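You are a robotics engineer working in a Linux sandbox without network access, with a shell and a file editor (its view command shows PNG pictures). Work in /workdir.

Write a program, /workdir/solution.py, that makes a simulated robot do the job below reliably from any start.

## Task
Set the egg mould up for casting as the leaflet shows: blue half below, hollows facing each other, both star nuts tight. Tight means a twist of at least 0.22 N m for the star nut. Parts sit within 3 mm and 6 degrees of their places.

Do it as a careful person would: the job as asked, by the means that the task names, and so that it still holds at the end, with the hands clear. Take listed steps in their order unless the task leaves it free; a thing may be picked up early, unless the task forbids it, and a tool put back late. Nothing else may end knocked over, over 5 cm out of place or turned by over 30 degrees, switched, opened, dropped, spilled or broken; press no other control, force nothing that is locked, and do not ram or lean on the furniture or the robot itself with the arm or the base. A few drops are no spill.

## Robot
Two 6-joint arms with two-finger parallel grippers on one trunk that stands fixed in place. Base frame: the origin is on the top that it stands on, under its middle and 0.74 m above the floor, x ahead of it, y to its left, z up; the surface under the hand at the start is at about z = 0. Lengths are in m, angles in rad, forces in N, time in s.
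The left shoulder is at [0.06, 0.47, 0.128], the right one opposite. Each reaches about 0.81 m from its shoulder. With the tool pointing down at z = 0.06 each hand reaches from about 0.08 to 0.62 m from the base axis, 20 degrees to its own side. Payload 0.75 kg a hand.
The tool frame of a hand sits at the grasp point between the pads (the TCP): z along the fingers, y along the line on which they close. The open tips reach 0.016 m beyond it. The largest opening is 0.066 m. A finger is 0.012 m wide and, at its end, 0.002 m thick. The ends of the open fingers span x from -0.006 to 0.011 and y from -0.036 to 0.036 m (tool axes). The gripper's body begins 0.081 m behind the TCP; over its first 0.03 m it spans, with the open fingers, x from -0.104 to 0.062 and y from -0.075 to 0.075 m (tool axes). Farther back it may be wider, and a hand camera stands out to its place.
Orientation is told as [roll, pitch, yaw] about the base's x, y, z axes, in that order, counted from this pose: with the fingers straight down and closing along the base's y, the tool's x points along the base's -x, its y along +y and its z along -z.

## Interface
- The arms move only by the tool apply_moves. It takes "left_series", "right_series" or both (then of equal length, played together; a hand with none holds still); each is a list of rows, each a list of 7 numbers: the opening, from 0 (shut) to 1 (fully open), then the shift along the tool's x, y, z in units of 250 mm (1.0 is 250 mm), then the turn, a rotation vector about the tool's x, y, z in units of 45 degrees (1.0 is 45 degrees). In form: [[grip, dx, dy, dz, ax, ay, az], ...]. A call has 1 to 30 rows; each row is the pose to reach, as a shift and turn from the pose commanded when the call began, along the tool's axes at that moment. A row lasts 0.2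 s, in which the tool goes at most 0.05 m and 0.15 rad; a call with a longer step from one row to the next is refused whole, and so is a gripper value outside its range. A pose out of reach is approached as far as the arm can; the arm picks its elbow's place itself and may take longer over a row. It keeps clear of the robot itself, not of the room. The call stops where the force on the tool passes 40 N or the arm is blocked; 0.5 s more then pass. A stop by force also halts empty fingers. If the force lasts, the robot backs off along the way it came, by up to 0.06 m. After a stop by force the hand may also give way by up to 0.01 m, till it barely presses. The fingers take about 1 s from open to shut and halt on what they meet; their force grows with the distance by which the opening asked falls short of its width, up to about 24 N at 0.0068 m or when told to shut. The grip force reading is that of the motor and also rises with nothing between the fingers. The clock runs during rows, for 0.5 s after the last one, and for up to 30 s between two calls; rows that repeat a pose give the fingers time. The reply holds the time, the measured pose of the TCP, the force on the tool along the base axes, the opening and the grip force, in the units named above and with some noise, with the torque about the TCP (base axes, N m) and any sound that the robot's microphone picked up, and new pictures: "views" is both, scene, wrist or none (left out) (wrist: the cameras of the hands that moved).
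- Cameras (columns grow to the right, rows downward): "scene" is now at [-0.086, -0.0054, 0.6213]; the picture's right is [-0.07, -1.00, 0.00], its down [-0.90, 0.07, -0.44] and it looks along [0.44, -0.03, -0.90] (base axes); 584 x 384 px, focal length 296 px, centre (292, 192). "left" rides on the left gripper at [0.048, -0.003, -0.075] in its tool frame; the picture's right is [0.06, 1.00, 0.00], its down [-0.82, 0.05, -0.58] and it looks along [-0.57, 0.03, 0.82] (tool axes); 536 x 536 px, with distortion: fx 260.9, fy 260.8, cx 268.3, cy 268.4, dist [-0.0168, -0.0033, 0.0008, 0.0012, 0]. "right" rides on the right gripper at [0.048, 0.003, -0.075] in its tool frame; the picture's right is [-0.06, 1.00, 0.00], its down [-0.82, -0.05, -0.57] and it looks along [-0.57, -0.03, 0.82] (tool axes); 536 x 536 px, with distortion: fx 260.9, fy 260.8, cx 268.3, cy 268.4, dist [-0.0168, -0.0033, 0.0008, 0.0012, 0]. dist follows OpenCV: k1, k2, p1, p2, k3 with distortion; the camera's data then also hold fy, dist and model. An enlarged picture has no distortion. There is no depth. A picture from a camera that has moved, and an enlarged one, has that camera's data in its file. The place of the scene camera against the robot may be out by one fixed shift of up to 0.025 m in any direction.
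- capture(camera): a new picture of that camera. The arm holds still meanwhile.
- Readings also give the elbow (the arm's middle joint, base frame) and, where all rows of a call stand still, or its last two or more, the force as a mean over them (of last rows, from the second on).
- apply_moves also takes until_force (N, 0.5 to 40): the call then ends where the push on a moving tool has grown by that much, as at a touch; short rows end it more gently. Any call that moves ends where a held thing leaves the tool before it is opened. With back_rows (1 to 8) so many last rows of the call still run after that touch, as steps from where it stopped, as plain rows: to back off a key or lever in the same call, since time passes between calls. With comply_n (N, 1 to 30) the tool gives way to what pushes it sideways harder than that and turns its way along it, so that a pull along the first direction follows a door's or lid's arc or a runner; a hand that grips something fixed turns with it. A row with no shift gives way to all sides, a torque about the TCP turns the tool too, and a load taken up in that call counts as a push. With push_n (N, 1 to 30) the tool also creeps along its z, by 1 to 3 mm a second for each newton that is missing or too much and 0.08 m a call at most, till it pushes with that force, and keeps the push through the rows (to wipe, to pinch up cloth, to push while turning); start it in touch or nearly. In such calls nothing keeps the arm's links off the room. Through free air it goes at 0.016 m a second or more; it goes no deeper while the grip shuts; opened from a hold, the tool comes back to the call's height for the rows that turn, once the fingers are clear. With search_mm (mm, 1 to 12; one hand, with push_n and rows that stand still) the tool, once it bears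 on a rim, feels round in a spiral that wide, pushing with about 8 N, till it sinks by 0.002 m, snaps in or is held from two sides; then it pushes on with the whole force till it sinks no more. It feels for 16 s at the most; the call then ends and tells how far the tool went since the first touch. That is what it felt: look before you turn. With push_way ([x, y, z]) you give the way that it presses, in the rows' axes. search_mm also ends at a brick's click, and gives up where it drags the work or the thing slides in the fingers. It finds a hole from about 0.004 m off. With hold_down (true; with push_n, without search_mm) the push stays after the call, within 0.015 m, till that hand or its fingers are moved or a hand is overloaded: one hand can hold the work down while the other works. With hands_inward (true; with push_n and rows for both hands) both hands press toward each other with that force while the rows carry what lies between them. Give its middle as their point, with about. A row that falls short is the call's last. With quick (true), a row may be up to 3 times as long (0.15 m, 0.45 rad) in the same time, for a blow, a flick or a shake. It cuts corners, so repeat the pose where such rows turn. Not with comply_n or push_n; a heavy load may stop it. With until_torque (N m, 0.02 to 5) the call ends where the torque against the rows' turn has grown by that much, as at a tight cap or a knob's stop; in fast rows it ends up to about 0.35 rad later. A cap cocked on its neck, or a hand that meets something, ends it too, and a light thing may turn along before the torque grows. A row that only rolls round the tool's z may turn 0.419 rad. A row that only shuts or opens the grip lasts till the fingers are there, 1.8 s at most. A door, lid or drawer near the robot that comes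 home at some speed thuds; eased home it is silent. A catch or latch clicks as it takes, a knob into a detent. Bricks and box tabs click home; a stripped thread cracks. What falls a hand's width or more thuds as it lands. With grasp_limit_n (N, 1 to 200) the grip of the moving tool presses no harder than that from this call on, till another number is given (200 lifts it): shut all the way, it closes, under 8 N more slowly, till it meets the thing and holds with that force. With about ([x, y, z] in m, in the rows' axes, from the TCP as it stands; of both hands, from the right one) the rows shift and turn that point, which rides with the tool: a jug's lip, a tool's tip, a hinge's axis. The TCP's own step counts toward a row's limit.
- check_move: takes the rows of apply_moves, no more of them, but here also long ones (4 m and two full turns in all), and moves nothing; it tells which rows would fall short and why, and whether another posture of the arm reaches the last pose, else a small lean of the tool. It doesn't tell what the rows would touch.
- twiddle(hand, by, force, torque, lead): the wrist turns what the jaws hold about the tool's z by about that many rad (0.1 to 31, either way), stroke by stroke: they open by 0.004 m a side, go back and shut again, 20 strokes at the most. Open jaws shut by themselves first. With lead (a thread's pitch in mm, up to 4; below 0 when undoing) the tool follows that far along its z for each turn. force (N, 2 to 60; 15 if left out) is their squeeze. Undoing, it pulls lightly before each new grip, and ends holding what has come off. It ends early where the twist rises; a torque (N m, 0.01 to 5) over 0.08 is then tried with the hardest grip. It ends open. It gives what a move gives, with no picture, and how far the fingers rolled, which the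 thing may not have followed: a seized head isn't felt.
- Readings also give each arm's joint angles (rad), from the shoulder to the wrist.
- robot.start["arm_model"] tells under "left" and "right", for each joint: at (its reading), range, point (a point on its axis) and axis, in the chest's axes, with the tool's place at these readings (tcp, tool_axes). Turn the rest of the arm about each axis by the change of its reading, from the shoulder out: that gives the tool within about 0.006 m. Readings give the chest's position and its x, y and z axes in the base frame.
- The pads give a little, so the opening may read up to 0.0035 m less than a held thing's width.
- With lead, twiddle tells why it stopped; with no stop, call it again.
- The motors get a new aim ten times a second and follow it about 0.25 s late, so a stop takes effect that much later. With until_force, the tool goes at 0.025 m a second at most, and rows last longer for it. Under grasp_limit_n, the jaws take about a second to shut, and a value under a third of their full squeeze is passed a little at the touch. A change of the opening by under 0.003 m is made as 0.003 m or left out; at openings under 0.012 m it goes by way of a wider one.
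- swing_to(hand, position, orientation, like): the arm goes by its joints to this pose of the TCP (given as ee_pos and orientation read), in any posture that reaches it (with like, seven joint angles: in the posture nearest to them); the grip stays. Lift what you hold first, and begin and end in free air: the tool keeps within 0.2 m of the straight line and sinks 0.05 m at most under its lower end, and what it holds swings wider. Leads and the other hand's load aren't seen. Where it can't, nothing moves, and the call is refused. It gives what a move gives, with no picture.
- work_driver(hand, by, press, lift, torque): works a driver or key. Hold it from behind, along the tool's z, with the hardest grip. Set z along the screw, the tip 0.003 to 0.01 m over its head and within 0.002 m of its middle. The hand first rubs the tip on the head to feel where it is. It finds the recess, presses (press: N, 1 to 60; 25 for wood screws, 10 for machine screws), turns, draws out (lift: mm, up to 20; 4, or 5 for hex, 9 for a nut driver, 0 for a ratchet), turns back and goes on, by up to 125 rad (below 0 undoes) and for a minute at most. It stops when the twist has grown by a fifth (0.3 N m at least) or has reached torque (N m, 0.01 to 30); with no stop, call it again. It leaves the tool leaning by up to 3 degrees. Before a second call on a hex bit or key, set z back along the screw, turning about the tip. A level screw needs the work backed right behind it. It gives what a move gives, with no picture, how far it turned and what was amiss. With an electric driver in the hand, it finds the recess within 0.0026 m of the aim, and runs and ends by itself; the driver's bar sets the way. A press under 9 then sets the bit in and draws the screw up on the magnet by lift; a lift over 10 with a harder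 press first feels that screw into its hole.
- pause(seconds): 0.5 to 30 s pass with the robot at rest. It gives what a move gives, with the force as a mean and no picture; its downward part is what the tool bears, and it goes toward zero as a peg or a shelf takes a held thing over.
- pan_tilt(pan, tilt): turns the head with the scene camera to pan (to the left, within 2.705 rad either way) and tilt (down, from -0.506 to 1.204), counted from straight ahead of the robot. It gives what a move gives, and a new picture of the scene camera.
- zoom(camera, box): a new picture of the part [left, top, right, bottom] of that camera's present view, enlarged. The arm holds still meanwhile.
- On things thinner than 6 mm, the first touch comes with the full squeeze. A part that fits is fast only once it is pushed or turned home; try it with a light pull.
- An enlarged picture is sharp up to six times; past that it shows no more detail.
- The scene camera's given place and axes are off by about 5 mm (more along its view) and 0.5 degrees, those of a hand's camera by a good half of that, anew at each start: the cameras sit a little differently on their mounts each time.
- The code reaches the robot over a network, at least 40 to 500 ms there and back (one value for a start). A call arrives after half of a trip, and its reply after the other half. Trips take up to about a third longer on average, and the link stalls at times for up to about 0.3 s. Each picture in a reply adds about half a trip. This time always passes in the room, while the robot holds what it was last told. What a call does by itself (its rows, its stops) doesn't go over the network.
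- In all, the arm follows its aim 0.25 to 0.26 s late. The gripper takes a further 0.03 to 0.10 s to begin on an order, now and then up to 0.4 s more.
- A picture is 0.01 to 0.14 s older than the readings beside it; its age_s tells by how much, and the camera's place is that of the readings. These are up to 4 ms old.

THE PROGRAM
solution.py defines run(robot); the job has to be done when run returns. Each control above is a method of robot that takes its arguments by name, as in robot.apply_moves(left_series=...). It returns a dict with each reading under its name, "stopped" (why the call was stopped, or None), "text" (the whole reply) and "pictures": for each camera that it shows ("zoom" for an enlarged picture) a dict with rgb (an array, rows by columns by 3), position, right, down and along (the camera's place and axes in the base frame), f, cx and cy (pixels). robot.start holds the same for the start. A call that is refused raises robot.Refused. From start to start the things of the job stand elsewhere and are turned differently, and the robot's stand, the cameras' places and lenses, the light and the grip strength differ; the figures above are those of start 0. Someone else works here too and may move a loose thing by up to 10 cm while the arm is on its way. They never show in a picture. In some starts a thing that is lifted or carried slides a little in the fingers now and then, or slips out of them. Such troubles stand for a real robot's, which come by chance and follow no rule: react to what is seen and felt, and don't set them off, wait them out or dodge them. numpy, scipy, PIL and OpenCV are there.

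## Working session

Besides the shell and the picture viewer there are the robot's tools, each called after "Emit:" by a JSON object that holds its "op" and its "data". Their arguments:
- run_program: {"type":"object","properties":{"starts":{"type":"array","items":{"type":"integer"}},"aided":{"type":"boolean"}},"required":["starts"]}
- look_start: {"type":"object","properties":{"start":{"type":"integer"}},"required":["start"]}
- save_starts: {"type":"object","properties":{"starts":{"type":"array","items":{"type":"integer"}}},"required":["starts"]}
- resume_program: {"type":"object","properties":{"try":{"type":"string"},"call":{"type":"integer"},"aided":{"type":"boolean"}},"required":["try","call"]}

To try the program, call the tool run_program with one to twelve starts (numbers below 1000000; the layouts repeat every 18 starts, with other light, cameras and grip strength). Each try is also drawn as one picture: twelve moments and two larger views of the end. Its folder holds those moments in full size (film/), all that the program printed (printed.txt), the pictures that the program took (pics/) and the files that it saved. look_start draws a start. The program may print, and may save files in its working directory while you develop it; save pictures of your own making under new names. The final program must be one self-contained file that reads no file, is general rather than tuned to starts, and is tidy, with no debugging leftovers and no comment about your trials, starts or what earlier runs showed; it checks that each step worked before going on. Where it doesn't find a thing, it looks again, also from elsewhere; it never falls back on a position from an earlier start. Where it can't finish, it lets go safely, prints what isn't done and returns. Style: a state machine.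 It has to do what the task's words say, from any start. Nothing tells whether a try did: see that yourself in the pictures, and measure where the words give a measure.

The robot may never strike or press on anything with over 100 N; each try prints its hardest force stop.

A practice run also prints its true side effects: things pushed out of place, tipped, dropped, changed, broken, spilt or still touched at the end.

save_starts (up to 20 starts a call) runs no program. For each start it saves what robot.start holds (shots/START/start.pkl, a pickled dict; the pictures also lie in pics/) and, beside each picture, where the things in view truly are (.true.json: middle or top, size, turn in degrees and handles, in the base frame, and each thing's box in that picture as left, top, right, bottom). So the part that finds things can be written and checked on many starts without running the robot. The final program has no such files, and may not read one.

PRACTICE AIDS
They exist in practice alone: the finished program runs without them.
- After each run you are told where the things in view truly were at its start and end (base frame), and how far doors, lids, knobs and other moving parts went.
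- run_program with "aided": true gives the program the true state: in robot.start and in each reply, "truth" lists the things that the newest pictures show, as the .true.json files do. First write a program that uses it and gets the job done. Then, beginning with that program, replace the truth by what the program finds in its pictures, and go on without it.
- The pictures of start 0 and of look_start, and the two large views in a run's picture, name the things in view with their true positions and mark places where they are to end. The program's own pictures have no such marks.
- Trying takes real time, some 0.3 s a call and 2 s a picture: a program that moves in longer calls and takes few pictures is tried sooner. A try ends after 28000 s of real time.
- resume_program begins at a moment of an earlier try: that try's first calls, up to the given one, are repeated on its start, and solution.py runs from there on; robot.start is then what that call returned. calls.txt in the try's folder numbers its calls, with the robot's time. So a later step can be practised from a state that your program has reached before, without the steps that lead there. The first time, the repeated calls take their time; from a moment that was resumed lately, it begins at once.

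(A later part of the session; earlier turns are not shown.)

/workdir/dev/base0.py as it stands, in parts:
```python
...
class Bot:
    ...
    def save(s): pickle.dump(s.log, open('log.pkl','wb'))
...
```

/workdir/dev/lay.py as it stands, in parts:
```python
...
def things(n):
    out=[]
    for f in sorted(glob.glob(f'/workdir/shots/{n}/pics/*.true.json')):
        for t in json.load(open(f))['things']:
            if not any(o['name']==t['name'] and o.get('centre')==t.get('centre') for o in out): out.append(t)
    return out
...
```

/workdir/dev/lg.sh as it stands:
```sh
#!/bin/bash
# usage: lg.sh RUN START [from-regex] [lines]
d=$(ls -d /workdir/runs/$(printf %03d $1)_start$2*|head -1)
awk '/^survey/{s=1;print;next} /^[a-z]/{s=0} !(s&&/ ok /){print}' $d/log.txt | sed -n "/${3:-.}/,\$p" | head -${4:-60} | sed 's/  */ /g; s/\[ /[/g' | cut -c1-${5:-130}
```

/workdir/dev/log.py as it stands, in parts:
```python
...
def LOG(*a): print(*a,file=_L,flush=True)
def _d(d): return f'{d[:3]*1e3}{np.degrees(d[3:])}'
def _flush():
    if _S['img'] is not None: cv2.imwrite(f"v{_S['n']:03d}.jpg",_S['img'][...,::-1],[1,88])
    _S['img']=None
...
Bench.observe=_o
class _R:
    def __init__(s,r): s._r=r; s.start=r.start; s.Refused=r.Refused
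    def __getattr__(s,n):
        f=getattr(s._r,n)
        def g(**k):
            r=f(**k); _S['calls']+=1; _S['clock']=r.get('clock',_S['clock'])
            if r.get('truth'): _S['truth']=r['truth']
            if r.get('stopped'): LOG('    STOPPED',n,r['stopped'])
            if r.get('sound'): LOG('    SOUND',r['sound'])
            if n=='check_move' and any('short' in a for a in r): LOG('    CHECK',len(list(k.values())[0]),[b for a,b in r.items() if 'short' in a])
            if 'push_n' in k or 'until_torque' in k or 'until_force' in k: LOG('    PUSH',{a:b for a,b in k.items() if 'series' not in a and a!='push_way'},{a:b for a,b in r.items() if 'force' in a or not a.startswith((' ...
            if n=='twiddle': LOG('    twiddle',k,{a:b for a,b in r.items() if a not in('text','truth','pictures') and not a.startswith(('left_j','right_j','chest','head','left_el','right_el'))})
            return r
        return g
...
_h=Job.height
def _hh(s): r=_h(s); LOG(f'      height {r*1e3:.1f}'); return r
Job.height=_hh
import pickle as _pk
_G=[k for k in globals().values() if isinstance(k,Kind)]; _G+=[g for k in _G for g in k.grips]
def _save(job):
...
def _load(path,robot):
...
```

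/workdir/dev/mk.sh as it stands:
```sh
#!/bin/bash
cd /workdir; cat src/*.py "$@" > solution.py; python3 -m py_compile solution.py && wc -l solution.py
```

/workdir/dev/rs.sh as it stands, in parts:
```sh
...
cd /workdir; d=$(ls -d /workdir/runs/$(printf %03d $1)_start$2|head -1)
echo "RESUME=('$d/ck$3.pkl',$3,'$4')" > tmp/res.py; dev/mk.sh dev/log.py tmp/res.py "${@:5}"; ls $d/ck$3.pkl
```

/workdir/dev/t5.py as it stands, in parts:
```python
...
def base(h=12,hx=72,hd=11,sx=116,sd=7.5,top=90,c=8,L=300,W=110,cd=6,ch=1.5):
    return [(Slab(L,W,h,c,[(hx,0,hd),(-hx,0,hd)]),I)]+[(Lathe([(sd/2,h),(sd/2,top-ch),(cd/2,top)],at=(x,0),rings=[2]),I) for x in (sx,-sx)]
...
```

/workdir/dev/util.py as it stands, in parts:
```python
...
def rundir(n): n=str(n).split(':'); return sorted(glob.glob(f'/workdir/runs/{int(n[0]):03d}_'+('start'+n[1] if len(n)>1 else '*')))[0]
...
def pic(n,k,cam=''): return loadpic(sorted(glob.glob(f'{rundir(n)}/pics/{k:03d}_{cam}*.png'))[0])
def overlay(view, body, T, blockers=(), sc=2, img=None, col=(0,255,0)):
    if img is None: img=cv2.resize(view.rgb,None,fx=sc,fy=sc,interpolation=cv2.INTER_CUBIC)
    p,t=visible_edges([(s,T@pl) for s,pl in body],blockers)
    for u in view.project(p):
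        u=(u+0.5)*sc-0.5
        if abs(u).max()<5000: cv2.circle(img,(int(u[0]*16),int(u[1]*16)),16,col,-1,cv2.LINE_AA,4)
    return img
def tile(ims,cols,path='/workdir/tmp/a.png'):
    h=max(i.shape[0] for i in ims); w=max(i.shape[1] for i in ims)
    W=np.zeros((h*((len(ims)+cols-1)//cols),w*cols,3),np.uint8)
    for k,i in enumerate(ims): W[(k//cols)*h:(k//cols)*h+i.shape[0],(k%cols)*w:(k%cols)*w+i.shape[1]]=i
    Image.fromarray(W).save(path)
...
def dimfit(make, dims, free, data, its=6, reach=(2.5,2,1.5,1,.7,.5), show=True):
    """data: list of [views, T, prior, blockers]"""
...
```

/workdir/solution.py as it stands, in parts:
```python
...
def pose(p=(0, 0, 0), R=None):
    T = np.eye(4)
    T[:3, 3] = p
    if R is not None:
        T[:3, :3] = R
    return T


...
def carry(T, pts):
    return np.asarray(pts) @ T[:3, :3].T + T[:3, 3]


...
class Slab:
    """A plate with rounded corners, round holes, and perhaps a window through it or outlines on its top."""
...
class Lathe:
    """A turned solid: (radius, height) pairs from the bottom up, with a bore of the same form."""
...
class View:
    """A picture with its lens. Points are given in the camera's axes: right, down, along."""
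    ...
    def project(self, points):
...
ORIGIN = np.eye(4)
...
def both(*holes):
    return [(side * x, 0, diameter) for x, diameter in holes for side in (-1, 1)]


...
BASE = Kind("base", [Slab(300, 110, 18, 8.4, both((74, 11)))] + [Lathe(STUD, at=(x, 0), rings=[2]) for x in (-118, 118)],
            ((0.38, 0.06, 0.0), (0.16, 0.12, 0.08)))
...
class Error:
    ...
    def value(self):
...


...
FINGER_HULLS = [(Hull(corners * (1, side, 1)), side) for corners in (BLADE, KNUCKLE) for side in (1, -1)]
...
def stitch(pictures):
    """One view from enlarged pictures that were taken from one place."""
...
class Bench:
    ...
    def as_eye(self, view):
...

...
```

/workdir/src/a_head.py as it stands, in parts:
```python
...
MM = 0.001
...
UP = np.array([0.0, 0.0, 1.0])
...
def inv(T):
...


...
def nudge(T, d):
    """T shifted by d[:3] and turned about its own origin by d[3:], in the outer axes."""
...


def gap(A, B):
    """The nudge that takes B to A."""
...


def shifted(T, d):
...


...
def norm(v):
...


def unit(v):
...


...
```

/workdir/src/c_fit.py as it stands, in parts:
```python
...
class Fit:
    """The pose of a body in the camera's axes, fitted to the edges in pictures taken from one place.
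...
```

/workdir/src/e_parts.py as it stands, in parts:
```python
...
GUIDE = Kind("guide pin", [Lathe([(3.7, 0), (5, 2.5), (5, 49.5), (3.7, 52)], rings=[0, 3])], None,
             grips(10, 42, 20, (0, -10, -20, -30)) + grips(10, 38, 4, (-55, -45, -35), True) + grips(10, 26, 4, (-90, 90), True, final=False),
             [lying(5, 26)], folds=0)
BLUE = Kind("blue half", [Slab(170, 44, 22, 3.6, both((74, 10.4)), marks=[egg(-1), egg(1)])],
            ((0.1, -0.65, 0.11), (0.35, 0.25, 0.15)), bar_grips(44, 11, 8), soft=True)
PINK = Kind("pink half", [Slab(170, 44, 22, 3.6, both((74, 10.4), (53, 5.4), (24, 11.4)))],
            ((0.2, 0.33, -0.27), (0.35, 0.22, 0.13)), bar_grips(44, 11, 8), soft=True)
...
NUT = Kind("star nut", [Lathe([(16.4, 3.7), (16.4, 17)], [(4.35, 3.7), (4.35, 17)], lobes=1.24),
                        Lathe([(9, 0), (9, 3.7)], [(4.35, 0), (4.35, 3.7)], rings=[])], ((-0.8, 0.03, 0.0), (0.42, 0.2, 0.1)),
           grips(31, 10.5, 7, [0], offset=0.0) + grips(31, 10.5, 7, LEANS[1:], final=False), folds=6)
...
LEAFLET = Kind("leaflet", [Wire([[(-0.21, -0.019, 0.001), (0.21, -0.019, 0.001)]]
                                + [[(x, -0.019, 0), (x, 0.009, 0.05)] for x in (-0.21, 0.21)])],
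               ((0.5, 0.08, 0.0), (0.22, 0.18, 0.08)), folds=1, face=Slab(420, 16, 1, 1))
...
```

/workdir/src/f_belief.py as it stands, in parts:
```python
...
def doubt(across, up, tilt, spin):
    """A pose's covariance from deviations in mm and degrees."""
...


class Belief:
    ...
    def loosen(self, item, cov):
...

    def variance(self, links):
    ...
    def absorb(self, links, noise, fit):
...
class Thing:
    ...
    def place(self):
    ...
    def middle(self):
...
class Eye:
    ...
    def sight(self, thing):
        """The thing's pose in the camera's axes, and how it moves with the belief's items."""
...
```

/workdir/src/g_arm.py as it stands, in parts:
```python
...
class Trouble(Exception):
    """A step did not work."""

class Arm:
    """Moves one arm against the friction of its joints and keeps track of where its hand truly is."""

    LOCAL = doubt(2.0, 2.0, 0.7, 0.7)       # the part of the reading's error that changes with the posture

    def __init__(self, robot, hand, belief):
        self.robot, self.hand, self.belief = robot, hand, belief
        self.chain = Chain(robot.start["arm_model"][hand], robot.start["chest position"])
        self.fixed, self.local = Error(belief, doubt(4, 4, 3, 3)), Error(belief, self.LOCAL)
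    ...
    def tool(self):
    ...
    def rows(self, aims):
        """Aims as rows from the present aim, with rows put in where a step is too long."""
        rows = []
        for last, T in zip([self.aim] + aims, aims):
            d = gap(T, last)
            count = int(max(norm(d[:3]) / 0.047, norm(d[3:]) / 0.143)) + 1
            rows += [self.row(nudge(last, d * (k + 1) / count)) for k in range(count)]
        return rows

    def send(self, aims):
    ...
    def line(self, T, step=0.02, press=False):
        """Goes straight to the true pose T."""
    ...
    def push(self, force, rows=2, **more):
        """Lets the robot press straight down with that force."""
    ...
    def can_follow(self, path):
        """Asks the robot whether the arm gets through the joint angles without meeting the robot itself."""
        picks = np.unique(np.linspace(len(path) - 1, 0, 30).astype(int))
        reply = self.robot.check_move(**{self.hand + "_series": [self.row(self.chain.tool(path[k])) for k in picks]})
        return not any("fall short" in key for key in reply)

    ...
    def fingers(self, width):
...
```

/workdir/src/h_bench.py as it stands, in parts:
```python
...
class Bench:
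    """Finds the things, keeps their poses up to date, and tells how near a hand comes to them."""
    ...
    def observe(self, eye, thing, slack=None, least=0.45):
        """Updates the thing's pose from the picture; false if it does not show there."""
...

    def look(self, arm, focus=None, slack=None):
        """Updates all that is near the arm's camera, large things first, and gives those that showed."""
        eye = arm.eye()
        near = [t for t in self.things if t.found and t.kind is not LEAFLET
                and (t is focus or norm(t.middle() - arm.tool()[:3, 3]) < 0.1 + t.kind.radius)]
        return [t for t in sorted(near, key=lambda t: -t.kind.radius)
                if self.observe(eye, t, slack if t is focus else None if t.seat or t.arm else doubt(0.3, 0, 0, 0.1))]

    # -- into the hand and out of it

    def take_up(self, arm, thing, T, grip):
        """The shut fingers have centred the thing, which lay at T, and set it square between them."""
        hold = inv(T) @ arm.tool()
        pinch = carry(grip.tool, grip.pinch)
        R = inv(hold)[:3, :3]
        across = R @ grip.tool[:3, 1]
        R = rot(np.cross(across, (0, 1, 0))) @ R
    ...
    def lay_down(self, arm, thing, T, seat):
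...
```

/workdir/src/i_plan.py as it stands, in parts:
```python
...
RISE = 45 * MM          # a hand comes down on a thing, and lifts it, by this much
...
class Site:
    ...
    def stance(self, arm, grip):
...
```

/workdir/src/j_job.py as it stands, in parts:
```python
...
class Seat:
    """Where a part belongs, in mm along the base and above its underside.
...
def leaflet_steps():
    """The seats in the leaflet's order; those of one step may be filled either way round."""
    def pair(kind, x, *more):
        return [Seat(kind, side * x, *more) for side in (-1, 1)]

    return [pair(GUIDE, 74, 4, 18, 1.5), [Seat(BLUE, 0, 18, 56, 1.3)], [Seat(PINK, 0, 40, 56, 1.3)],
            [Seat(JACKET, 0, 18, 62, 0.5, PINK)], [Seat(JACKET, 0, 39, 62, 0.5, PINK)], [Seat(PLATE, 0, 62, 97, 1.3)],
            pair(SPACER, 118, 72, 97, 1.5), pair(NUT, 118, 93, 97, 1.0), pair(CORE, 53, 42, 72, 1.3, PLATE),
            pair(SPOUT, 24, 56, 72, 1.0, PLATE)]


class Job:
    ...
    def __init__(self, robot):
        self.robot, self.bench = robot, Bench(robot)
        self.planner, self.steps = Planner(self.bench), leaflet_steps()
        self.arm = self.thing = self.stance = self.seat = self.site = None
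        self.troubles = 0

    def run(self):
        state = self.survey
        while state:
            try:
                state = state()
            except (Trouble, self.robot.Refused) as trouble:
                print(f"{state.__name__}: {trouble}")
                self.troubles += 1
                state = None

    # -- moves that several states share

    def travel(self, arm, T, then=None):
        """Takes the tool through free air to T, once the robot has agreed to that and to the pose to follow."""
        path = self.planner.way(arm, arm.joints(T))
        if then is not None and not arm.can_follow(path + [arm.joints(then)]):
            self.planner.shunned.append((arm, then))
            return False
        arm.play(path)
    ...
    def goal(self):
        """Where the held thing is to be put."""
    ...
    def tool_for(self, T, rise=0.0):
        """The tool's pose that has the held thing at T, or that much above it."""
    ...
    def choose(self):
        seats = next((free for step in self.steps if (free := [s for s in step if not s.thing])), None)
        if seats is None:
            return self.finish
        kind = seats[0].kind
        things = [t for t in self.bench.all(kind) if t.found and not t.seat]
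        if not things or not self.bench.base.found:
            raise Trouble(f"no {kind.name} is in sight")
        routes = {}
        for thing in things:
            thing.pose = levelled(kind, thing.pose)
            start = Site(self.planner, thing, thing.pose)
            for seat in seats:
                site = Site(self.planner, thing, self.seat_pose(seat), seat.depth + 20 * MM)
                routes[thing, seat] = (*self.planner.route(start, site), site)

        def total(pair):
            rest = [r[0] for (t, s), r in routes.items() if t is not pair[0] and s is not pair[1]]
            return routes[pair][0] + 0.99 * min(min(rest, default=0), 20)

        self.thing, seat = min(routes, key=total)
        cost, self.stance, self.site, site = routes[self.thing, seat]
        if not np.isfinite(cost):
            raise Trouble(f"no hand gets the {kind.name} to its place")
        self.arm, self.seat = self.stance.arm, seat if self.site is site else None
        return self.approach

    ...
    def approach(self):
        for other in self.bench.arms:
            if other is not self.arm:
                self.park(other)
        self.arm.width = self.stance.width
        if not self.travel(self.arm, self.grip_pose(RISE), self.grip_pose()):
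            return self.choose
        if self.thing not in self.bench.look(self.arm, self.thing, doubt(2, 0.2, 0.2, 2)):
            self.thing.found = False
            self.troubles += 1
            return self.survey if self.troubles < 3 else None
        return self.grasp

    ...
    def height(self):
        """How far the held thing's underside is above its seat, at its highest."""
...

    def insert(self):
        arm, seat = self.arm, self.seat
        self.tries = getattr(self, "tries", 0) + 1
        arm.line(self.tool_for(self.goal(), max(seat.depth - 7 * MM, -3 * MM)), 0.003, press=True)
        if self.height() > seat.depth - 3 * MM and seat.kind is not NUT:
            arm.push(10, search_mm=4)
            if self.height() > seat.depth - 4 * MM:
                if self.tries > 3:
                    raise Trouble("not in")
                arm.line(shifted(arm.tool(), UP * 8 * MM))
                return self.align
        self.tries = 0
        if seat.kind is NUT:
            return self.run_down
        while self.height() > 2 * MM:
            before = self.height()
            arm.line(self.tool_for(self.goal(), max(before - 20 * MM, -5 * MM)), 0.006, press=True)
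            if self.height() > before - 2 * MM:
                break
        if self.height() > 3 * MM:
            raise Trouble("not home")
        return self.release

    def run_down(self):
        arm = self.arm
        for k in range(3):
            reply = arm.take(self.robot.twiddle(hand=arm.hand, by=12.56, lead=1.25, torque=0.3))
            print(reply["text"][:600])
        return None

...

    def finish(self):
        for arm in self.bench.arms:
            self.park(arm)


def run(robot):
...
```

View /workdir/tmp/a.png

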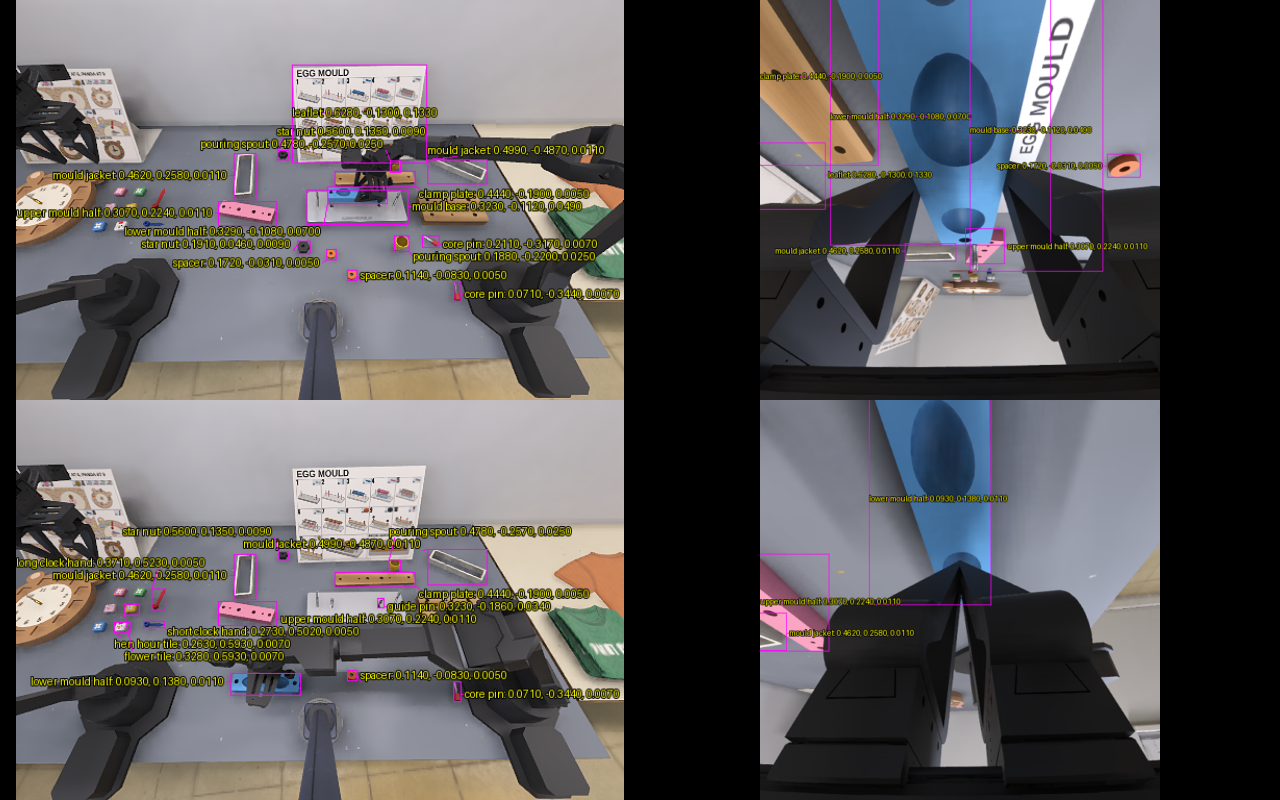

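```bash
cd /workdir && python3 - <<'EOF'
def sub(f,a,b,n=1):
    s=open(f).read(); assert a in s,(f,a); open(f,'w').write(s.replace(a,b) if n==0 else s.replace(a,b,n))
s=open('src/h_bench.py').read()
a=s.index("    def look(self, arm"); b=s.index("    # -- into the hand")
s=s[:a]+'''    def anchor(self, eye, things):
        """Fits the things as one, so that no small piece of a thing misleads a camera whose place is vague."""
        guess, links = eye.sight(things[0])
        body = [(solid, inv(guess) @ eye.sight(t)[0]) for t in things for solid, _ in t.kind.body]
        blockers = eye.blockers + [(solid, eye.sight(t)[0], 1.5 * MM) for t in self.things if t.arm for solid, _ in t.kind.body]
        for slack in (doubt(0.3, 0.3, 0.1, 0.1), doubt(6, 6, 2, 2)):
            prior = self.belief.variance(links) + links[-1][1] @ slack @ links[-1][1].T
            fit = Fit([eye.view], body, guess, 1.5 * prior + doubt(0.7, 0.7, 0.2, 0.2), blockers)
            if fit.support > 0.5 and fit.count >= 25:
                self.belief.loosen(eye.errors[-1], slack)
                self.belief.absorb(links, doubt(1, 1, 0.5, 0.5), fit)
                return True
        return False

    def look(self, arm, focus=None, slack=None):
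        """Updates all that is near the arm's camera, large things first, and gives those that showed."""
        eye = arm.eye()
        near = sorted((t for t in self.things if t.found and t.kind is not LEAFLET
                       and (t is focus or norm(t.middle() - arm.tool()[:3, 3]) < 0.12 + t.kind.radius)),
                      key=lambda t: -t.kind.radius)
        standing = [t for t in near if not t.arm]
        if standing and not self.anchor(eye, standing):
            near = [t for t in near if t.arm]
        return [t for t in near
                if self.observe(eye, t, slack if t is focus else None if t.seat or t.arm else doubt(0.3, 0, 0, 0.1))]

'''+s[b:]
open('src/h_bench.py','w').write(s)

sub('src/g_arm.py','''            rows += [self.row(nudge(last, d * (k + 1) / count)) for k in range(count)]
        return rows
''','''            rows += [self.row(nudge(last, d * (k + 1) / count)) for k in range(count)]
        return unwound(rows)
''')
sub('src/g_arm.py','''        reply = self.robot.check_move(**{self.hand + "_series": [self.row(self.chain.tool(path[k])) for k in picks]})
''','''        reply = self.robot.check_move(**{self.hand + "_series": unwound([self.row(self.chain.tool(path[k])) for k in picks])})
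''')
sub('src/g_arm.py','''class Arm:''','''def unwound(rows):
    """The rows with their turns counted on past a half turn."""
    for last, row in zip(rows, rows[1:]):
        turn = np.array(row[4:])
        row[4:] = min(turn, turn - 8 * unit(turn), key=lambda t: norm(t - last[4:])).tolist()
    return rows


class Arm:''')
sub('src/j_job.py',"pair(GUIDE, 74, 4, 18, 1.5), [Seat(BLUE, 0, 18, 56, 1.3)], [Seat(PINK, 0, 40, 56, 1.3)],","pair(GUIDE, 74, 8, 18, 1.5), [Seat(BLUE, 0, 18, 60, 1.3)], [Seat(PINK, 0, 40, 60, 1.3)],")
s=open('src/j_job.py').read()
a=s.index("    def insert(self):"); b=s.index("    def run_down(self):")
s=s[:a]+'''    def lower(self, height):
        """Presses on down to that height over the seat and gives how far short of it the part stays."""
        self.arm.line(self.tool_for(self.goal(), height), 0.004, press=True)
        return self.height() - height

    def insert(self):
        arm, seat = self.arm, self.seat
        self.tries += 1
        if self.lower(seat.depth - 8 * MM) > 2.8 * MM and seat.kind is not NUT:
            arm.push(10, search_mm=4)
            if self.height() > max(seat.depth - 6 * MM, 3 * MM):
                if self.tries > 4:
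                    raise Trouble("not in")
                arm.line(shifted(arm.tool(), UP * 8 * MM))
                return self.align
        return self.run_down if seat.kind is NUT else self.push_home

    def push_home(self):
        while (height := self.height()) > 2 * MM and self.lower(max(height - 18 * MM, -3 * MM)) < 6 * MM:
            pass
        self.arm.push(10, rows=5)
        if self.height() > 2 * MM:
            raise Trouble("not home")
        return self.release

'''+s[b:]
a=s.index("    def run(self):"); b=s.index("    # -- moves that several")
s=s[:a]+'''    def run(self):
        state = self.survey
        while state:
            try:
                state = state()
            except (Trouble, self.robot.Refused) as trouble:
                print(f"{state.__name__}: {trouble}")
                self.troubles += 1
                state = self.recover if self.troubles < 4 else None

'''+s[b:]
s=s.replace("        self.troubles = 0\n","        self.troubles = self.tries = 0\n")
s=s.replace('''            self.thing.found = False
            self.troubles += 1
            return self.survey if self.troubles < 3 else None
''','''            raise Trouble(f"the {self.thing.kind.name} is not where it was")
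''')
s=s.replace('''        self.arm, self.seat = self.stance.arm, seat if self.site is site else None
''','''        self.arm, self.seat, self.tries = self.stance.arm, seat if self.site is site else None, 0
''')
s=s.replace('''    def finish(self):''','''    def recover(self):
        arm, thing = self.arm, self.thing
        if arm.load and arm.opening > self.stance.grip.width - 5 * MM:
            return None
        if arm.load:
            self.bench.lay_down(arm, thing, thing.place(), None)
        thing.found = False
        arm.fingers(self.stance.width)
        arm.line(shifted(arm.tool(), UP * RISE))
        return self.survey

    def finish(self):''')
open('src/j_job.py','w').write(s)
sub('dev/log.py',"class _R:","""_anc=Bench.anchor
def _a(s,eye,things):
    g=eye.sight(things[0])[0]; r=_anc(s,eye,things); d=gap(eye.sight(things[0])[0],g)
    if not r or norm(d[:3])>2e-3: LOG('    anchor',r,len(things),_d(d))
    if not r: _S['eye']=eye; _flush(); _S['n']+=1; _S['sc']=2; _S['img']=cv2.resize(eye.view.rgb,None,fx=2,fy=2)
    return r
Bench.anchor=_a
class _R:""")
sub('dev/log.py',"def _hh(s): r=_h(s); LOG(f'      height {r*1e3:.1f}'); return r","""def _hh(s):
    r=_h(s)
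    if r!=_S.get('h'): LOG(f'      height {r*1e3:.1f}')
    _S['h']=r; return r""")
EOF
dev/mk.sh dev/log.py
```

```text
1667 solution.py
```

Emit:
{"op": "run_program", "data": {"starts": [0,12]}}

```text
start 0: the program ran to its end; ended at 372 s after 243 calls; force stops 0; side effects: em jacket0 is still touched; picture: runs/015_start0/film.png
truly, at the start (base frame, m): lower mould half middle [0.22, 0.339, 0.011], turned -154.0 degrees; upper mould half middle [0.284, 0.201, 0.011], turned 14.0 degrees; clamp plate middle [0.43, -0.019, 0.005], turned -91.0 degrees; guide pin middle [0.281, -0.234, 0.03], turned -90.0 degrees; mould jacket middle [0.489, 0.295, 0.011], turned 0.0 degrees; spacer middle [0.171, -0.001, 0.005], turned -167.0 degrees; core pin middle [0.203, -0.063, 0.007], turned 72.0 degrees; pouring spout middle [0.183, -0.176, 0.025], turned -179.0 degrees; guide pin middle [0.335, -0.234, 0.03], turned -90.0 degrees; mould jacket middle [0.446, -0.356, 0.011], turned 90.0 degrees; spacer middle [0.091, -0.03, 0.005], turned 174.0 degrees; core pin middle [0.173, -0.281, 0.007], turned -112.0 degrees; pouring spout middle [0.371, -0.455, 0.025], turned 31.0 degrees; star nut middle [0.187, 0.117, 0.009], turned 19.0 degrees; star nut middle [0.091, -0.156, 0.009], turned -68.0 degrees; mould base middle [0.323, -0.012, 0.049], turned -90.0 degrees
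truly, at the end (base frame, m): lower mould half middle [0.323, -0.012, 0.031], turned 89.0 degrees; upper mould half middle [0.323, -0.012, 0.053], turned -90.0 degrees; clamp plate middle [0.43, -0.019, 0.005], turned -91.0 degrees; mould jacket middle [0.324, -0.013, 0.052], turned -90.0 degrees; spacer middle [0.171, -0.001, 0.005], turned -167.0 degrees; core pin middle [0.203, -0.063, 0.007], turned 72.0 degrees; pouring spout middle [0.183, -0.176, 0.025], turned -179.0 degrees; guide pin middle [0.323, 0.062, 0.034], turned -152.0 degrees; mould jacket middle [0.323, -0.012, 0.031], turned 90.0 degrees; spacer middle [0.091, -0.03, 0.005], turned 174.0 degrees; core pin middle [0.173, -0.281, 0.007], turned -112.0 degrees; pouring spout middle [0.371, -0.455, 0.025], turned 31.0 degrees; star nut middle [0.187, 0.117, 0.009], turned 19.0 degrees; star nut middle [0.091, -0.156, 0.009], turned -68.0 degrees; mould base middle [0.323, -0.012, 0.049], turned -90.0 degrees; leaflet middle [0.589, -0.035, 0.133], turned -89.0 degrees
approach: the pink half is not where it was
push_home: not home

start 12: the program ran to its end; ended at 436 s after 269 calls; force stops 0; side effects: em upper is still touched; picture: runs/015_start12/film.png
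truly, at the start (base frame, m): lower mould half middle [0.091, 0.14, 0.011], turned -96.0 degrees; upper mould half middle [0.307, 0.224, 0.011], turned -101.0 degrees; clamp plate middle [0.444, -0.19, 0.005], turned -88.0 degrees; guide pin middle [0.287, -0.337, 0.03], turned -91.0 degrees; mould jacket middle [0.462, 0.258, 0.011], turned -173.0 degrees; spacer middle [0.114, -0.083, 0.005], turned 41.0 degrees; core pin middle [0.071, -0.344, 0.007], turned -99.0 degrees; pouring spout middle [0.188, -0.22, 0.025], turned 175.0 degrees; guide pin middle [0.341, -0.338, 0.03], turned -91.0 degrees; mould jacket middle [0.499, -0.487, 0.011], turned -126.0 degrees; spacer middle [0.172, -0.031, 0.005], turned -53.0 degrees; core pin middle [0.211, -0.317, 0.007], turned -39.0 degrees; pouring spout middle [0.478, -0.257, 0.025], turned 87.0 degrees; star nut middle [0.56, 0.135, 0.009], turned 31.0 degrees; star nut middle [0.191, 0.046, 0.009], turned 88.0 degrees; long clock hand middle [0.371, 0.523, 0.005], turned -90.0 degrees
truly, at the end (base frame, m): lower mould half middle [0.324, -0.113, 0.031], turned -90.0 degrees; upper mould half middle [0.325, -0.113, 0.053], turned 90.0 degrees; clamp plate middle [0.444, -0.19, 0.005], turned -88.0 degrees; guide pin middle [0.324, -0.039, 0.034], turned -63.0 degrees; mould jacket middle [0.462, 0.258, 0.011], turned -173.0 degrees; spacer middle [0.114, -0.083, 0.005], turned 41.0 degrees; core pin middle [0.071, -0.344, 0.007], turned -99.0 degrees; pouring spout middle [0.188, -0.22, 0.025], turned 175.0 degrees; mould jacket middle [0.499, -0.487, 0.011], turned -126.0 degrees; spacer middle [0.172, -0.031, 0.005], turned -53.0 degrees; core pin middle [0.211, -0.317, 0.007], turned -39.0 degrees; pouring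 spout middle [0.478, -0.257, 0.025], turned 87.0 degrees; star nut middle [0.56, 0.135, 0.009], turned 31.0 degrees; star nut middle [0.191, 0.046, 0.009], turned 88.0 degrees; mould base middle [0.323, -0.112, 0.049], turned -90.0 degrees; leaflet middle [0.628, -0.13, 0.133], turned -88.0 degrees
push_home: not home
```

```bash
cd /workdir && dev/lg.sh 15 0 '^approach' 400 330 | grep -v " ok s" | grep -v "^ line.*\]$" | grep -v "^grasp\|^carry\|^align\|fingers" | sed "s/'left_contact_force': \[[^]]*\], 'left_grip_force': 0.0, //; s/'right_contact_force': \[[^]]*\], 'right_grip_force': 0.0, //" | head -120
```

```text
approach #9 t8 right guide pin seat lean 0 [274.0 -231.1 30.0]
 anchor True 5 [1.9 -7.4 -22.9][-0.0 -5.3 1.4]
insert #34 t64
 line [0.2 0.3 -11.8][-0.0 0.1 -0.1] left [-0.5 0.1 -1.0][-0.3 0.2 -0.1] press
 height 2.9
push_home #35 t66
 line [-0.5 0.1 -6.0][-0.3 0.2 -0.1] left [-0.6 0.2 -1.5][-0.4 0.1 -0.1] press
 height -1.6
 PUSH {'push_n': 10} {'stopped': None, 'left_contact_force': [-0.4, 0.4, 0.0], 'left_mean force': [-0.01, -0.03, -0.03], 'left_grip_force': 0.0, 'right_contact_force': [0.4, -1.2, 9.6], 'right_mean force': [0.57, 0.51, 9.75], 'right_grip_force': 23.8, "right joints allow a turn about the tool's z of": [2.967, -2.967]}
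 height -2.0
release #37 t68
approach #41 t72 right guide pin seat lean 19 [330.1 -229.9 29.7]
 anchor True 5 [-7.3 -3.2 -5.7][0.2 -1.1 0.6]
 anchor True 3 [2.0 0.1 -0.4][0.4 0.9 0.5]
insert #62 t98
 line [-0.1 -0.4 -12.9][0.0 -0.1 0.2] left [0.3 0.2 -0.2][-0.1 0.1 -0.0] press
 height 2.2
push_home #63 t100
 line [0.3 0.2 -5.2][-0.1 0.1 -0.0] left [0.2 0.2 -1.6][-0.1 -0.1 -0.1] press
 height -1.4
 PUSH {'push_n': 10} {'stopped': None, 'left_contact_force': [-0.1, 1.0, 0.0], 'left_mean force': [0.0, 0.07, -0.08], 'left_grip_force': 0.1, 'right_contact_force': [-1.2, -3.2, 11.2], 'right_mean force': [-1.37, -2.73, 8.18], 'right_grip_force': 24.1, "right joints allow a turn about the tool's z of": [2.793, -3.142]}
 height -1.7
release #65 t103
approach #69 t107 left blue half seat lean 10 [215.7 340.7 11.0]
 anchor True 2 [1.8 2.4 1.7][-2.3 1.8 -1.6]
 anchor False 1 [0.0 0.0 0.0][0.0 0.0 0.0]
 anchor True 4 [-0.7 1.3 -5.1][-0.1 0.4 1.0]
insert #96 t152
 line [0.3 -0.4 -12.5][-0.1 -0.1 -0.0] left [0.4 -0.7 2.1][-0.1 0.2 -0.2] press
 height 32.0
push_home #97 t154
 line [0.4 -0.7 -17.9][-0.1 0.2 -0.2] left [0.4 0.3 0.7][0.0 0.2 -0.0] press
 height 13.4
 line [0.4 0.3 -16.3][0.0 0.2 -0.0] left [-0.4 0.1 -4.2][0.3 0.3 0.3] press
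 height 1.6
 PUSH {'push_n': 10} {'stopped': None, 'left_contact_force': [-0.7, 1.4, 8.7], 'left_mean force': [-0.58, 1.76, 9.43], 'left_grip_force': 24.3, 'right_contact_force': [-0.8, -1.3, -0.5], 'right_mean force': [0.07, 0.08, -0.08], 'right_grip_force': 0.1, "left joints allow a turn about the tool's z of": [5.585, -0.524]}
release #100 t159
approach #104 t163 left pink half seat lean 10 [281.1 202.6 10.9]
 anchor False 4 [0.0 0.0 0.0][0.0 0.0 0.0]
 EXC Trouble('the pink half is not where it was')
recover #108 t174
survey #110 t177
approach #118 t184 left pink half seat lean 10 [220.7 192.2 11.0]
 anchor True 3 [-2.4 -3.1 2.2][-0.1 -0.3 -0.7]
 anchor True 5 [-0.0 0.8 -3.3][-0.1 0.0 0.5]
insert #139 t220
 line [0.3 0.1 -12.6][-0.1 -0.0 0.0] left [-0.1 0.6 1.6][0.0 0.2 0.1] press
 height 10.4
push_home #140 t222
 line [-0.1 0.6 -13.4][0.0 0.2 0.1] left [-0.5 0.0 -3.9][0.2 -0.0 0.2] press
 height 1.3
 PUSH {'push_n': 10} {'stopped': None, 'left_contact_force': [-1.9, 5.1, 9.2], 'left_mean force': [-2.35, 4.52, 10.48], 'left_grip_force': 24.1, 'right_contact_force': [-0.5, 0.0, -0.4], 'right_mean force': [0.1, 0.21, -0.06], 'right_grip_force': 0.0, "left joints allow a turn about the tool's z of": [5.585, -0.349]}
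 height 1.8
release #142 t225
approach #146 t229 right jacket seat lean 10 [445.5 -352.0 10.5]
 anchor True 3 [5.3 -0.3 4.5][-0.6 1.2 1.1]
 anchor True 6 [-1.5 -2.1 -2.0][0.1 -0.8 -0.5]
insert #186 t285
 line [0.4 -0.6 -11.6][0.1 -0.1 0.2] left [-0.4 -1.1 -0.8][-0.1 -0.2 -0.1] press
 height 36.9
push_home #187 t286
 line [-0.4 -1.1 -17.9][-0.1 -0.2 -0.1] left [-0.2 -1.0 -0.4][-0.3 0.1 0.1] press
 height 19.9
 line [-0.2 -1.0 -17.4][-0.3 0.1 0.1] left [-0.4 -1.0 -0.8][-0.2 -0.0 0.1] press
 height 3.0
 line [-0.4 -1.0 -5.7][-0.2 -0.0 0.1] left [-0.8 -0.9 -4.4][-0.2 0.1 0.2] press
 height 1.8
 PUSH {'push_n': 10} {'stopped': None, 'left_contact_force': [-0.5, -0.3, -0.2], 'left_mean force': [0.13, -0.12, 0.08], 'left_grip_force': 0.2, 'right_contact_force': [-1.1, -1.4, 11.1], 'right_mean force': [-1.58, -1.97, 10.42], 'right_grip_force': 24.0, "right joints allow a turn about the tool's z of": [0.349, -5.585]}
 height 2.0
release #191 t293
approach #195 t297 left jacket seat lean 10 [483.5 297.8 10.5]
 anchor True 1 [2.3 -4.9 -1.6][1.2 0.8 0.2]
 anchor True 7 [0.5 1.5 -2.6][-0.2 0.3 0.7]
insert #235 t361
 line [1.2 0.4 -10.9][-0.1 -0.1 -0.3] left [0.2 0.4 -0.4][0.2 0.1 -0.1] press
 height 15.7
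push_home #236 t362
 line [0.2 0.4 -17.7][0.2 0.1 -0.1] left [-0.1 1.1 -4.3][0.5 0.1 -0.2] press
 height 2.8
 line [-0.1 1.1 -5.0][0.5 0.1 -0.2] left [-0.2 1.1 -5.0][0.6 0.2 -0.2] press
 height 3.0
 line [-0.2 1.1 -5.0][0.6 0.2 -0.2] left [0.1 0.7 -5.0][0.5 0.1 -0.2] press
 height 2.8
 line [0.1 0.7 -5.0][0.5 0.1 -0.2] left [0.1 0.7 -4.9][0.4 0.1 -0.3] press
 height 2.6
 line [0.1 0.7 -4.9][0.4 0.1 -0.3] left [-0.3 1.3 -4.9][0.3 0.1 -0.0] press
 height 2.5
 line [-0.3 1.3 -4.9][0.3 0.1 -0.0] left [-0.7 1.8 -4.9][0.7 0.3 -0.1] press
 height 3.0
 PUSH {'push_n': 10} {'stopped': None, 'left_contact_force': [0.1, 2.0, 11.7], 'left_mean force': [0.25, -0.44, 9.78], 'left_grip_force': 23.8, 'right_contact_force': [-0.1, -0.1, -0.6], 'right_mean force': [0.14, -0.2, -0.12], 'right_grip_force': 0.1, "left joints allow a turn about the tool's z of": [5.585, -0.349]}
 height 3.1
 EXC Trouble('not home')
recover #243 t372
end 243 371.8
```

```bash
cd /workdir && ls runs/015_start0/pics | sed -n '10,14p;30,34p' | tr '\n' ' '; python3 - <<'EOF'
exec(open('/workdir/dev/util.py').read())
d=rundir('15:0')
fs=sorted(glob.glob(d+'/pics/*_right*.png'))
print([f.split('/')[-1] for f in fs][:12])
ims=[np.array(Image.open(f).convert('RGB')) for f in fs[1:9]]
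tile(ims,4)
EOF
```

```text
005_zoom.png 006_zoom.json 006_zoom.png 007_zoom.json 007_zoom.png 030_right.png 033_right.json 033_right.png 039_right.json 039_right.png ['000_right.png', '015_right.png', '017_right.png', '021_right.png', '026_right.png', '030_right.png', '033_right.png', '039_right.png', '042_right.png', '050_right.png', '054_right.png', '056_right.png']
```

View /workdir/tmp/a.png

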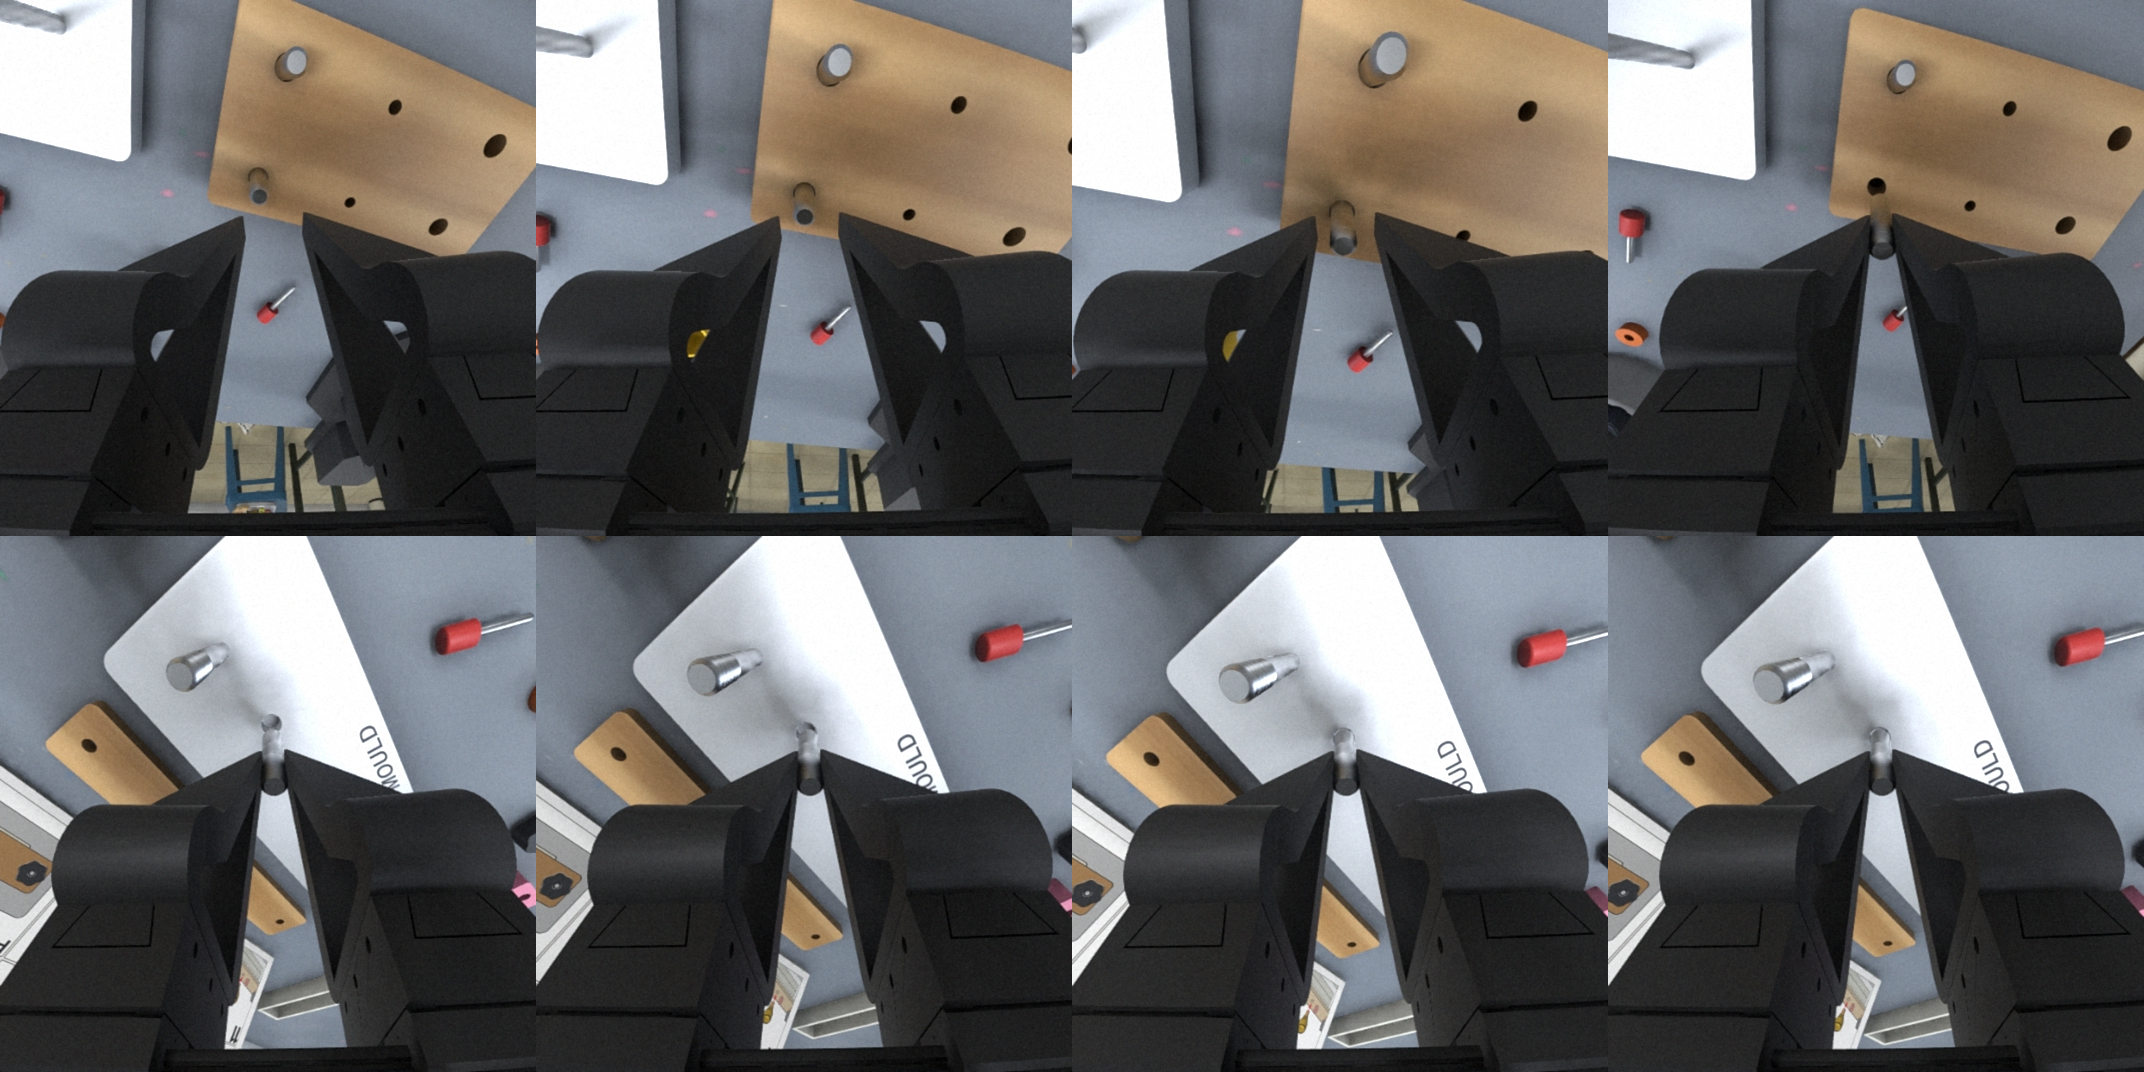

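```bash
cd /workdir && cat > dev/t24.py <<'EOF'
exec(open('/workdir/dev/util.py').read()); exec(open('/workdir/runs/015_start0/solution.py').read().split('# ======== dev')[0])
import pickle as _pk
exec('_G='+open('/workdir/dev/log.py').read().split('_G=')[1].split('def _ck')[0])
d=rundir('15:0')
job=_load(d+'/ck69.pkl',None); b=job.bench
data=[]
for k,arm in ((15,1),(17,1),(21,1),(26,1),(30,1),(33,1),(39,1),(42,1),(50,1),(54,1),(56,1)):
    v=View(pic('15:0',k)); a=b.arms[arm]
    read=v.given@inv(inv(b.arms[arm].mount)@ORIGIN)@inv(a.mount)@inv(a.mount)@a.mount if False else v.given@inv(a.mount)
    cam=nudge(read,a.fixed.value())@a.mount
    bl=[(hull, inv(a.mount) @ pose((0, side * 0.009, 0)), 6 * MM) for hull, side in FINGER_HULLS]
    G=inv(cam)@b.base.pose
    f=Fit([v],BASE.body,G,doubt(5,5,1.5,1.5),bl); print(k,round(f.support,2),f.count)
    if f.support>.6: data.append([[v],f.pose,doubt(2,2,1,1),bl])
def make(h,top,r,ch,L,W): 
    return [(Slab(L,W,h,8.4,both((74,11))),ORIGIN)]+[(Lathe([(r,h),(r,top-2),(r-ch,top)],at=(x,0),rings=[2]),ORIGIN) for x in (-118,118)]
dimfit(make,dict(h=19,top=98,r=3.9,ch=1,L=300,W=110),['h','top','r','ch'],data)
EOF
python3 dev/t24.py
```

```text
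15 0.85 56
17 0.85 59
21 0.9 44
26 0.85 74
30 0.83 126
33 0.9 122
39 0.9 117
42 0.85 117
50 0.9 116
54 0.97 35
56 0.95 23
{'h': (17.6, 0.22), 'top': (99.2, 0.57), 'r': (3.75, 0.03), 'ch': (0.82, 0.03)}
```

```bash
cd /workdir && ls runs/015_start0/pics | grep png | sed -n '28,75p' | tr '\n' ' '; grep -n "release\|survey\|^approach" runs/015_start0/log.txt | head -20;  sed -n '/^release #100/,/^approach/p' runs/015_start0/log.txt;  sed -n '/^release #142/,/^approach/p' runs/015_start0/log.txt; sed -n '/^release #191/,/^approach/p' runs/015_start0/log.txt
```

```text
089_left.png 092_left.png 094_left.png 100_left.png 105_left.png 111_left.png 117_left.png 126_left.png 131_left.png 136_scene.png 137_zoom.png 138_zoom.png 139_zoom.png 140_zoom.png 141_zoom.png 142_zoom.png 145_left.png 148_left.png 150_left.png 153_left.png 158_left.png 160_left.png 165_left.png 173_left.png 178_right.png 180_right.png 182_right.png 188_right.png 191_right.png 196_right.png 202_right.png 207_right.png 213_right.png 227_right.png 232_left.png 234_left.png 236_left.png 240_left.png 245_left.png 250_left.png 255_left.png 261_left.png 266_left.png 1:survey #0 t0
20:approach #9 t8 right guide pin seat lean 0 [ 274.0 -231.1   30.0]
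79:release #37 t68
86:approach #41 t72 right guide pin seat lean 19 [ 330.1 -229.9   29.7]
138:release #65 t103
145:approach #69 t107 left blue half seat lean 10 [215.7 340.7  11.0]
188:release #100 t159
196:approach #104 t163 left pink half seat lean 10 [281.1 202.6  10.9]
202:survey #110 t177
218:approach #118 t184 left pink half seat lean 10 [220.7 192.2  11.0]
260:release #142 t225
267:approach #146 t229 right jacket seat lean 10 [ 445.5 -352.0   10.5]
347:release #191 t293
354:approach #195 t297 left jacket seat lean 10 [483.5 297.8  10.5]
release #100 t159
      fingers 58 -> 57.7 moved [-2.4 -0.5 -2.1][0.3 0.5 0.5]
      line [ 0.0  0.0 30.0][0.0 0.0 0.0] left [ 0.7 -1.4 11.1][-0.9 -0.7 -0.3]
    v26 base ok s0.97 n107 u1.0 [0.2 0.1 0.2][-0.0 -0.1  0.2]
    v26 clamp plate ok s0.94 n51 u0.9 [ 0.3 -0.3 -0.4][ 0.0 -0.0  0.1]
    v26 blue half ok s0.94 n128 u2.0 [ 0.1 -0.3  1.0][-0.2 -0.1 -0.6]
    v26 guide pin ok s0.85 n37 u1.1 [ 0.3  0.1 -0.7][-0.1  0.1 -0.0]
    v26 core pin ok s0.69 n38 u3.1 [-1.0 -0.8  0.4][0.8 2.1 0.9]
approach #104 t163 left pink half seat lean 10 [281.1 202.6  10.9]
release #142 t225
      fingers 58 -> 58.1 moved [ 0.5  0.5 -2.2][ 0.0 -0.1  0.4]
      line [ 0.0  0.0 30.0][0.0 0.0 0.0] left [ 0.1 -1.5 11.6][-1.0 -0.5 -0.4]
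    v36 base ok s0.87 n132 u0.4 [ 0.2  0.1 -0.1][-0.0 -0.0  0.1]
    v36 clamp plate ok s0.88 n93 u0.6 [ 0.0 -0.4 -0.0][-0.1  0.0  0.0]
    v36 pink half ok s0.79 n144 u1.4 [0.2 0.0 0.9][ 0.0  0.0 -0.3]
    v36 guide pin ok s0.46 n21 u2.2 [1.9 1.1 0.3][-0.1  0.0 -0.1]
approach #146 t229 right jacket seat lean 10 [ 445.5 -352.0   10.5]
release #191 t293
      fingers 66 -> 65.5 moved [-1.5  0.6 -0.7][-0.2 -0.0  0.4]
      line [ 0.0  0.0 30.0][0.0 0.0 0.0] left [ 1.6  3.3 13.8][ 1.3 -0.3 -0.4]
    v46 base ok s0.78 n110 u1.7 [ 0.6 -1.2  0.1][-0.1 -0.1 -0.2]
    v46 clamp plate ok s0.92 n73 u0.7 [ 0.3  0.0 -0.2][-0.1 -0.1 -0.1]
    v46 jacket ok s0.95 n60 u1.1 [ 0.5 -0.4  0.5][-0.2 -0.0  0.1]
    v46 pink half ok s0.76 n144 u0.6 [0.0 0.1 0.0][-0.1 -0.0  0.1]
approach #195 t297 left jacket seat lean 10 [483.5 297.8  10.5]
```

```bash
cd /workdir && cat > dev/t25.py <<'EOF'
exec(open('/workdir/dev/util.py').read()); exec(open('/workdir/runs/015_start0/solution.py').read().split('# ======== dev')[0])
import pickle as _pk
exec('_G='+open('/workdir/dev/log.py').read().split('_G=')[1].split('def _ck')[0])
d=rundir('15:0')
job=_load(d+'/ck118.pkl',None); b=job.bench
v=stitch([pic('15:0',k) for k in range(137,143)])
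eye=b.as_eye(v); G=eye.sight(b.base)[0]
def make(h,top,z,lo):
    return [(Slab(300,110,h-lo,8.4,both((74,11))),pose((0,0,lo*MM))),(BLUE.body[0][0],pose((0,0,z*MM)))]+[(Lathe([(3.8,h),(3.8,top-2),(2.9,top)],at=(x,0),rings=[2]),ORIGIN) for x in (-118,118)]
dims,Ts=dimfit(make,dict(h=19,top=98,z=20,lo=0),['lo','top','z'],[[[v],G,doubt(2,2,.2,.2),[]]])
im=overlay(v,make(**dims),Ts[0],sc=4)
c=(v.project(carry(Ts[0],[0,0,.03]))*4).astype(int)
Image.fromarray(im[c[1]-330:c[1]+330,c[0]-800:c[0]+800]).save('tmp/a.png')
EOF
python3 dev/t25.py
```

```text
{'lo': (2.48, 0.18), 'top': (98.08, 0.28), 'z': (19.59, 0.13)}
```

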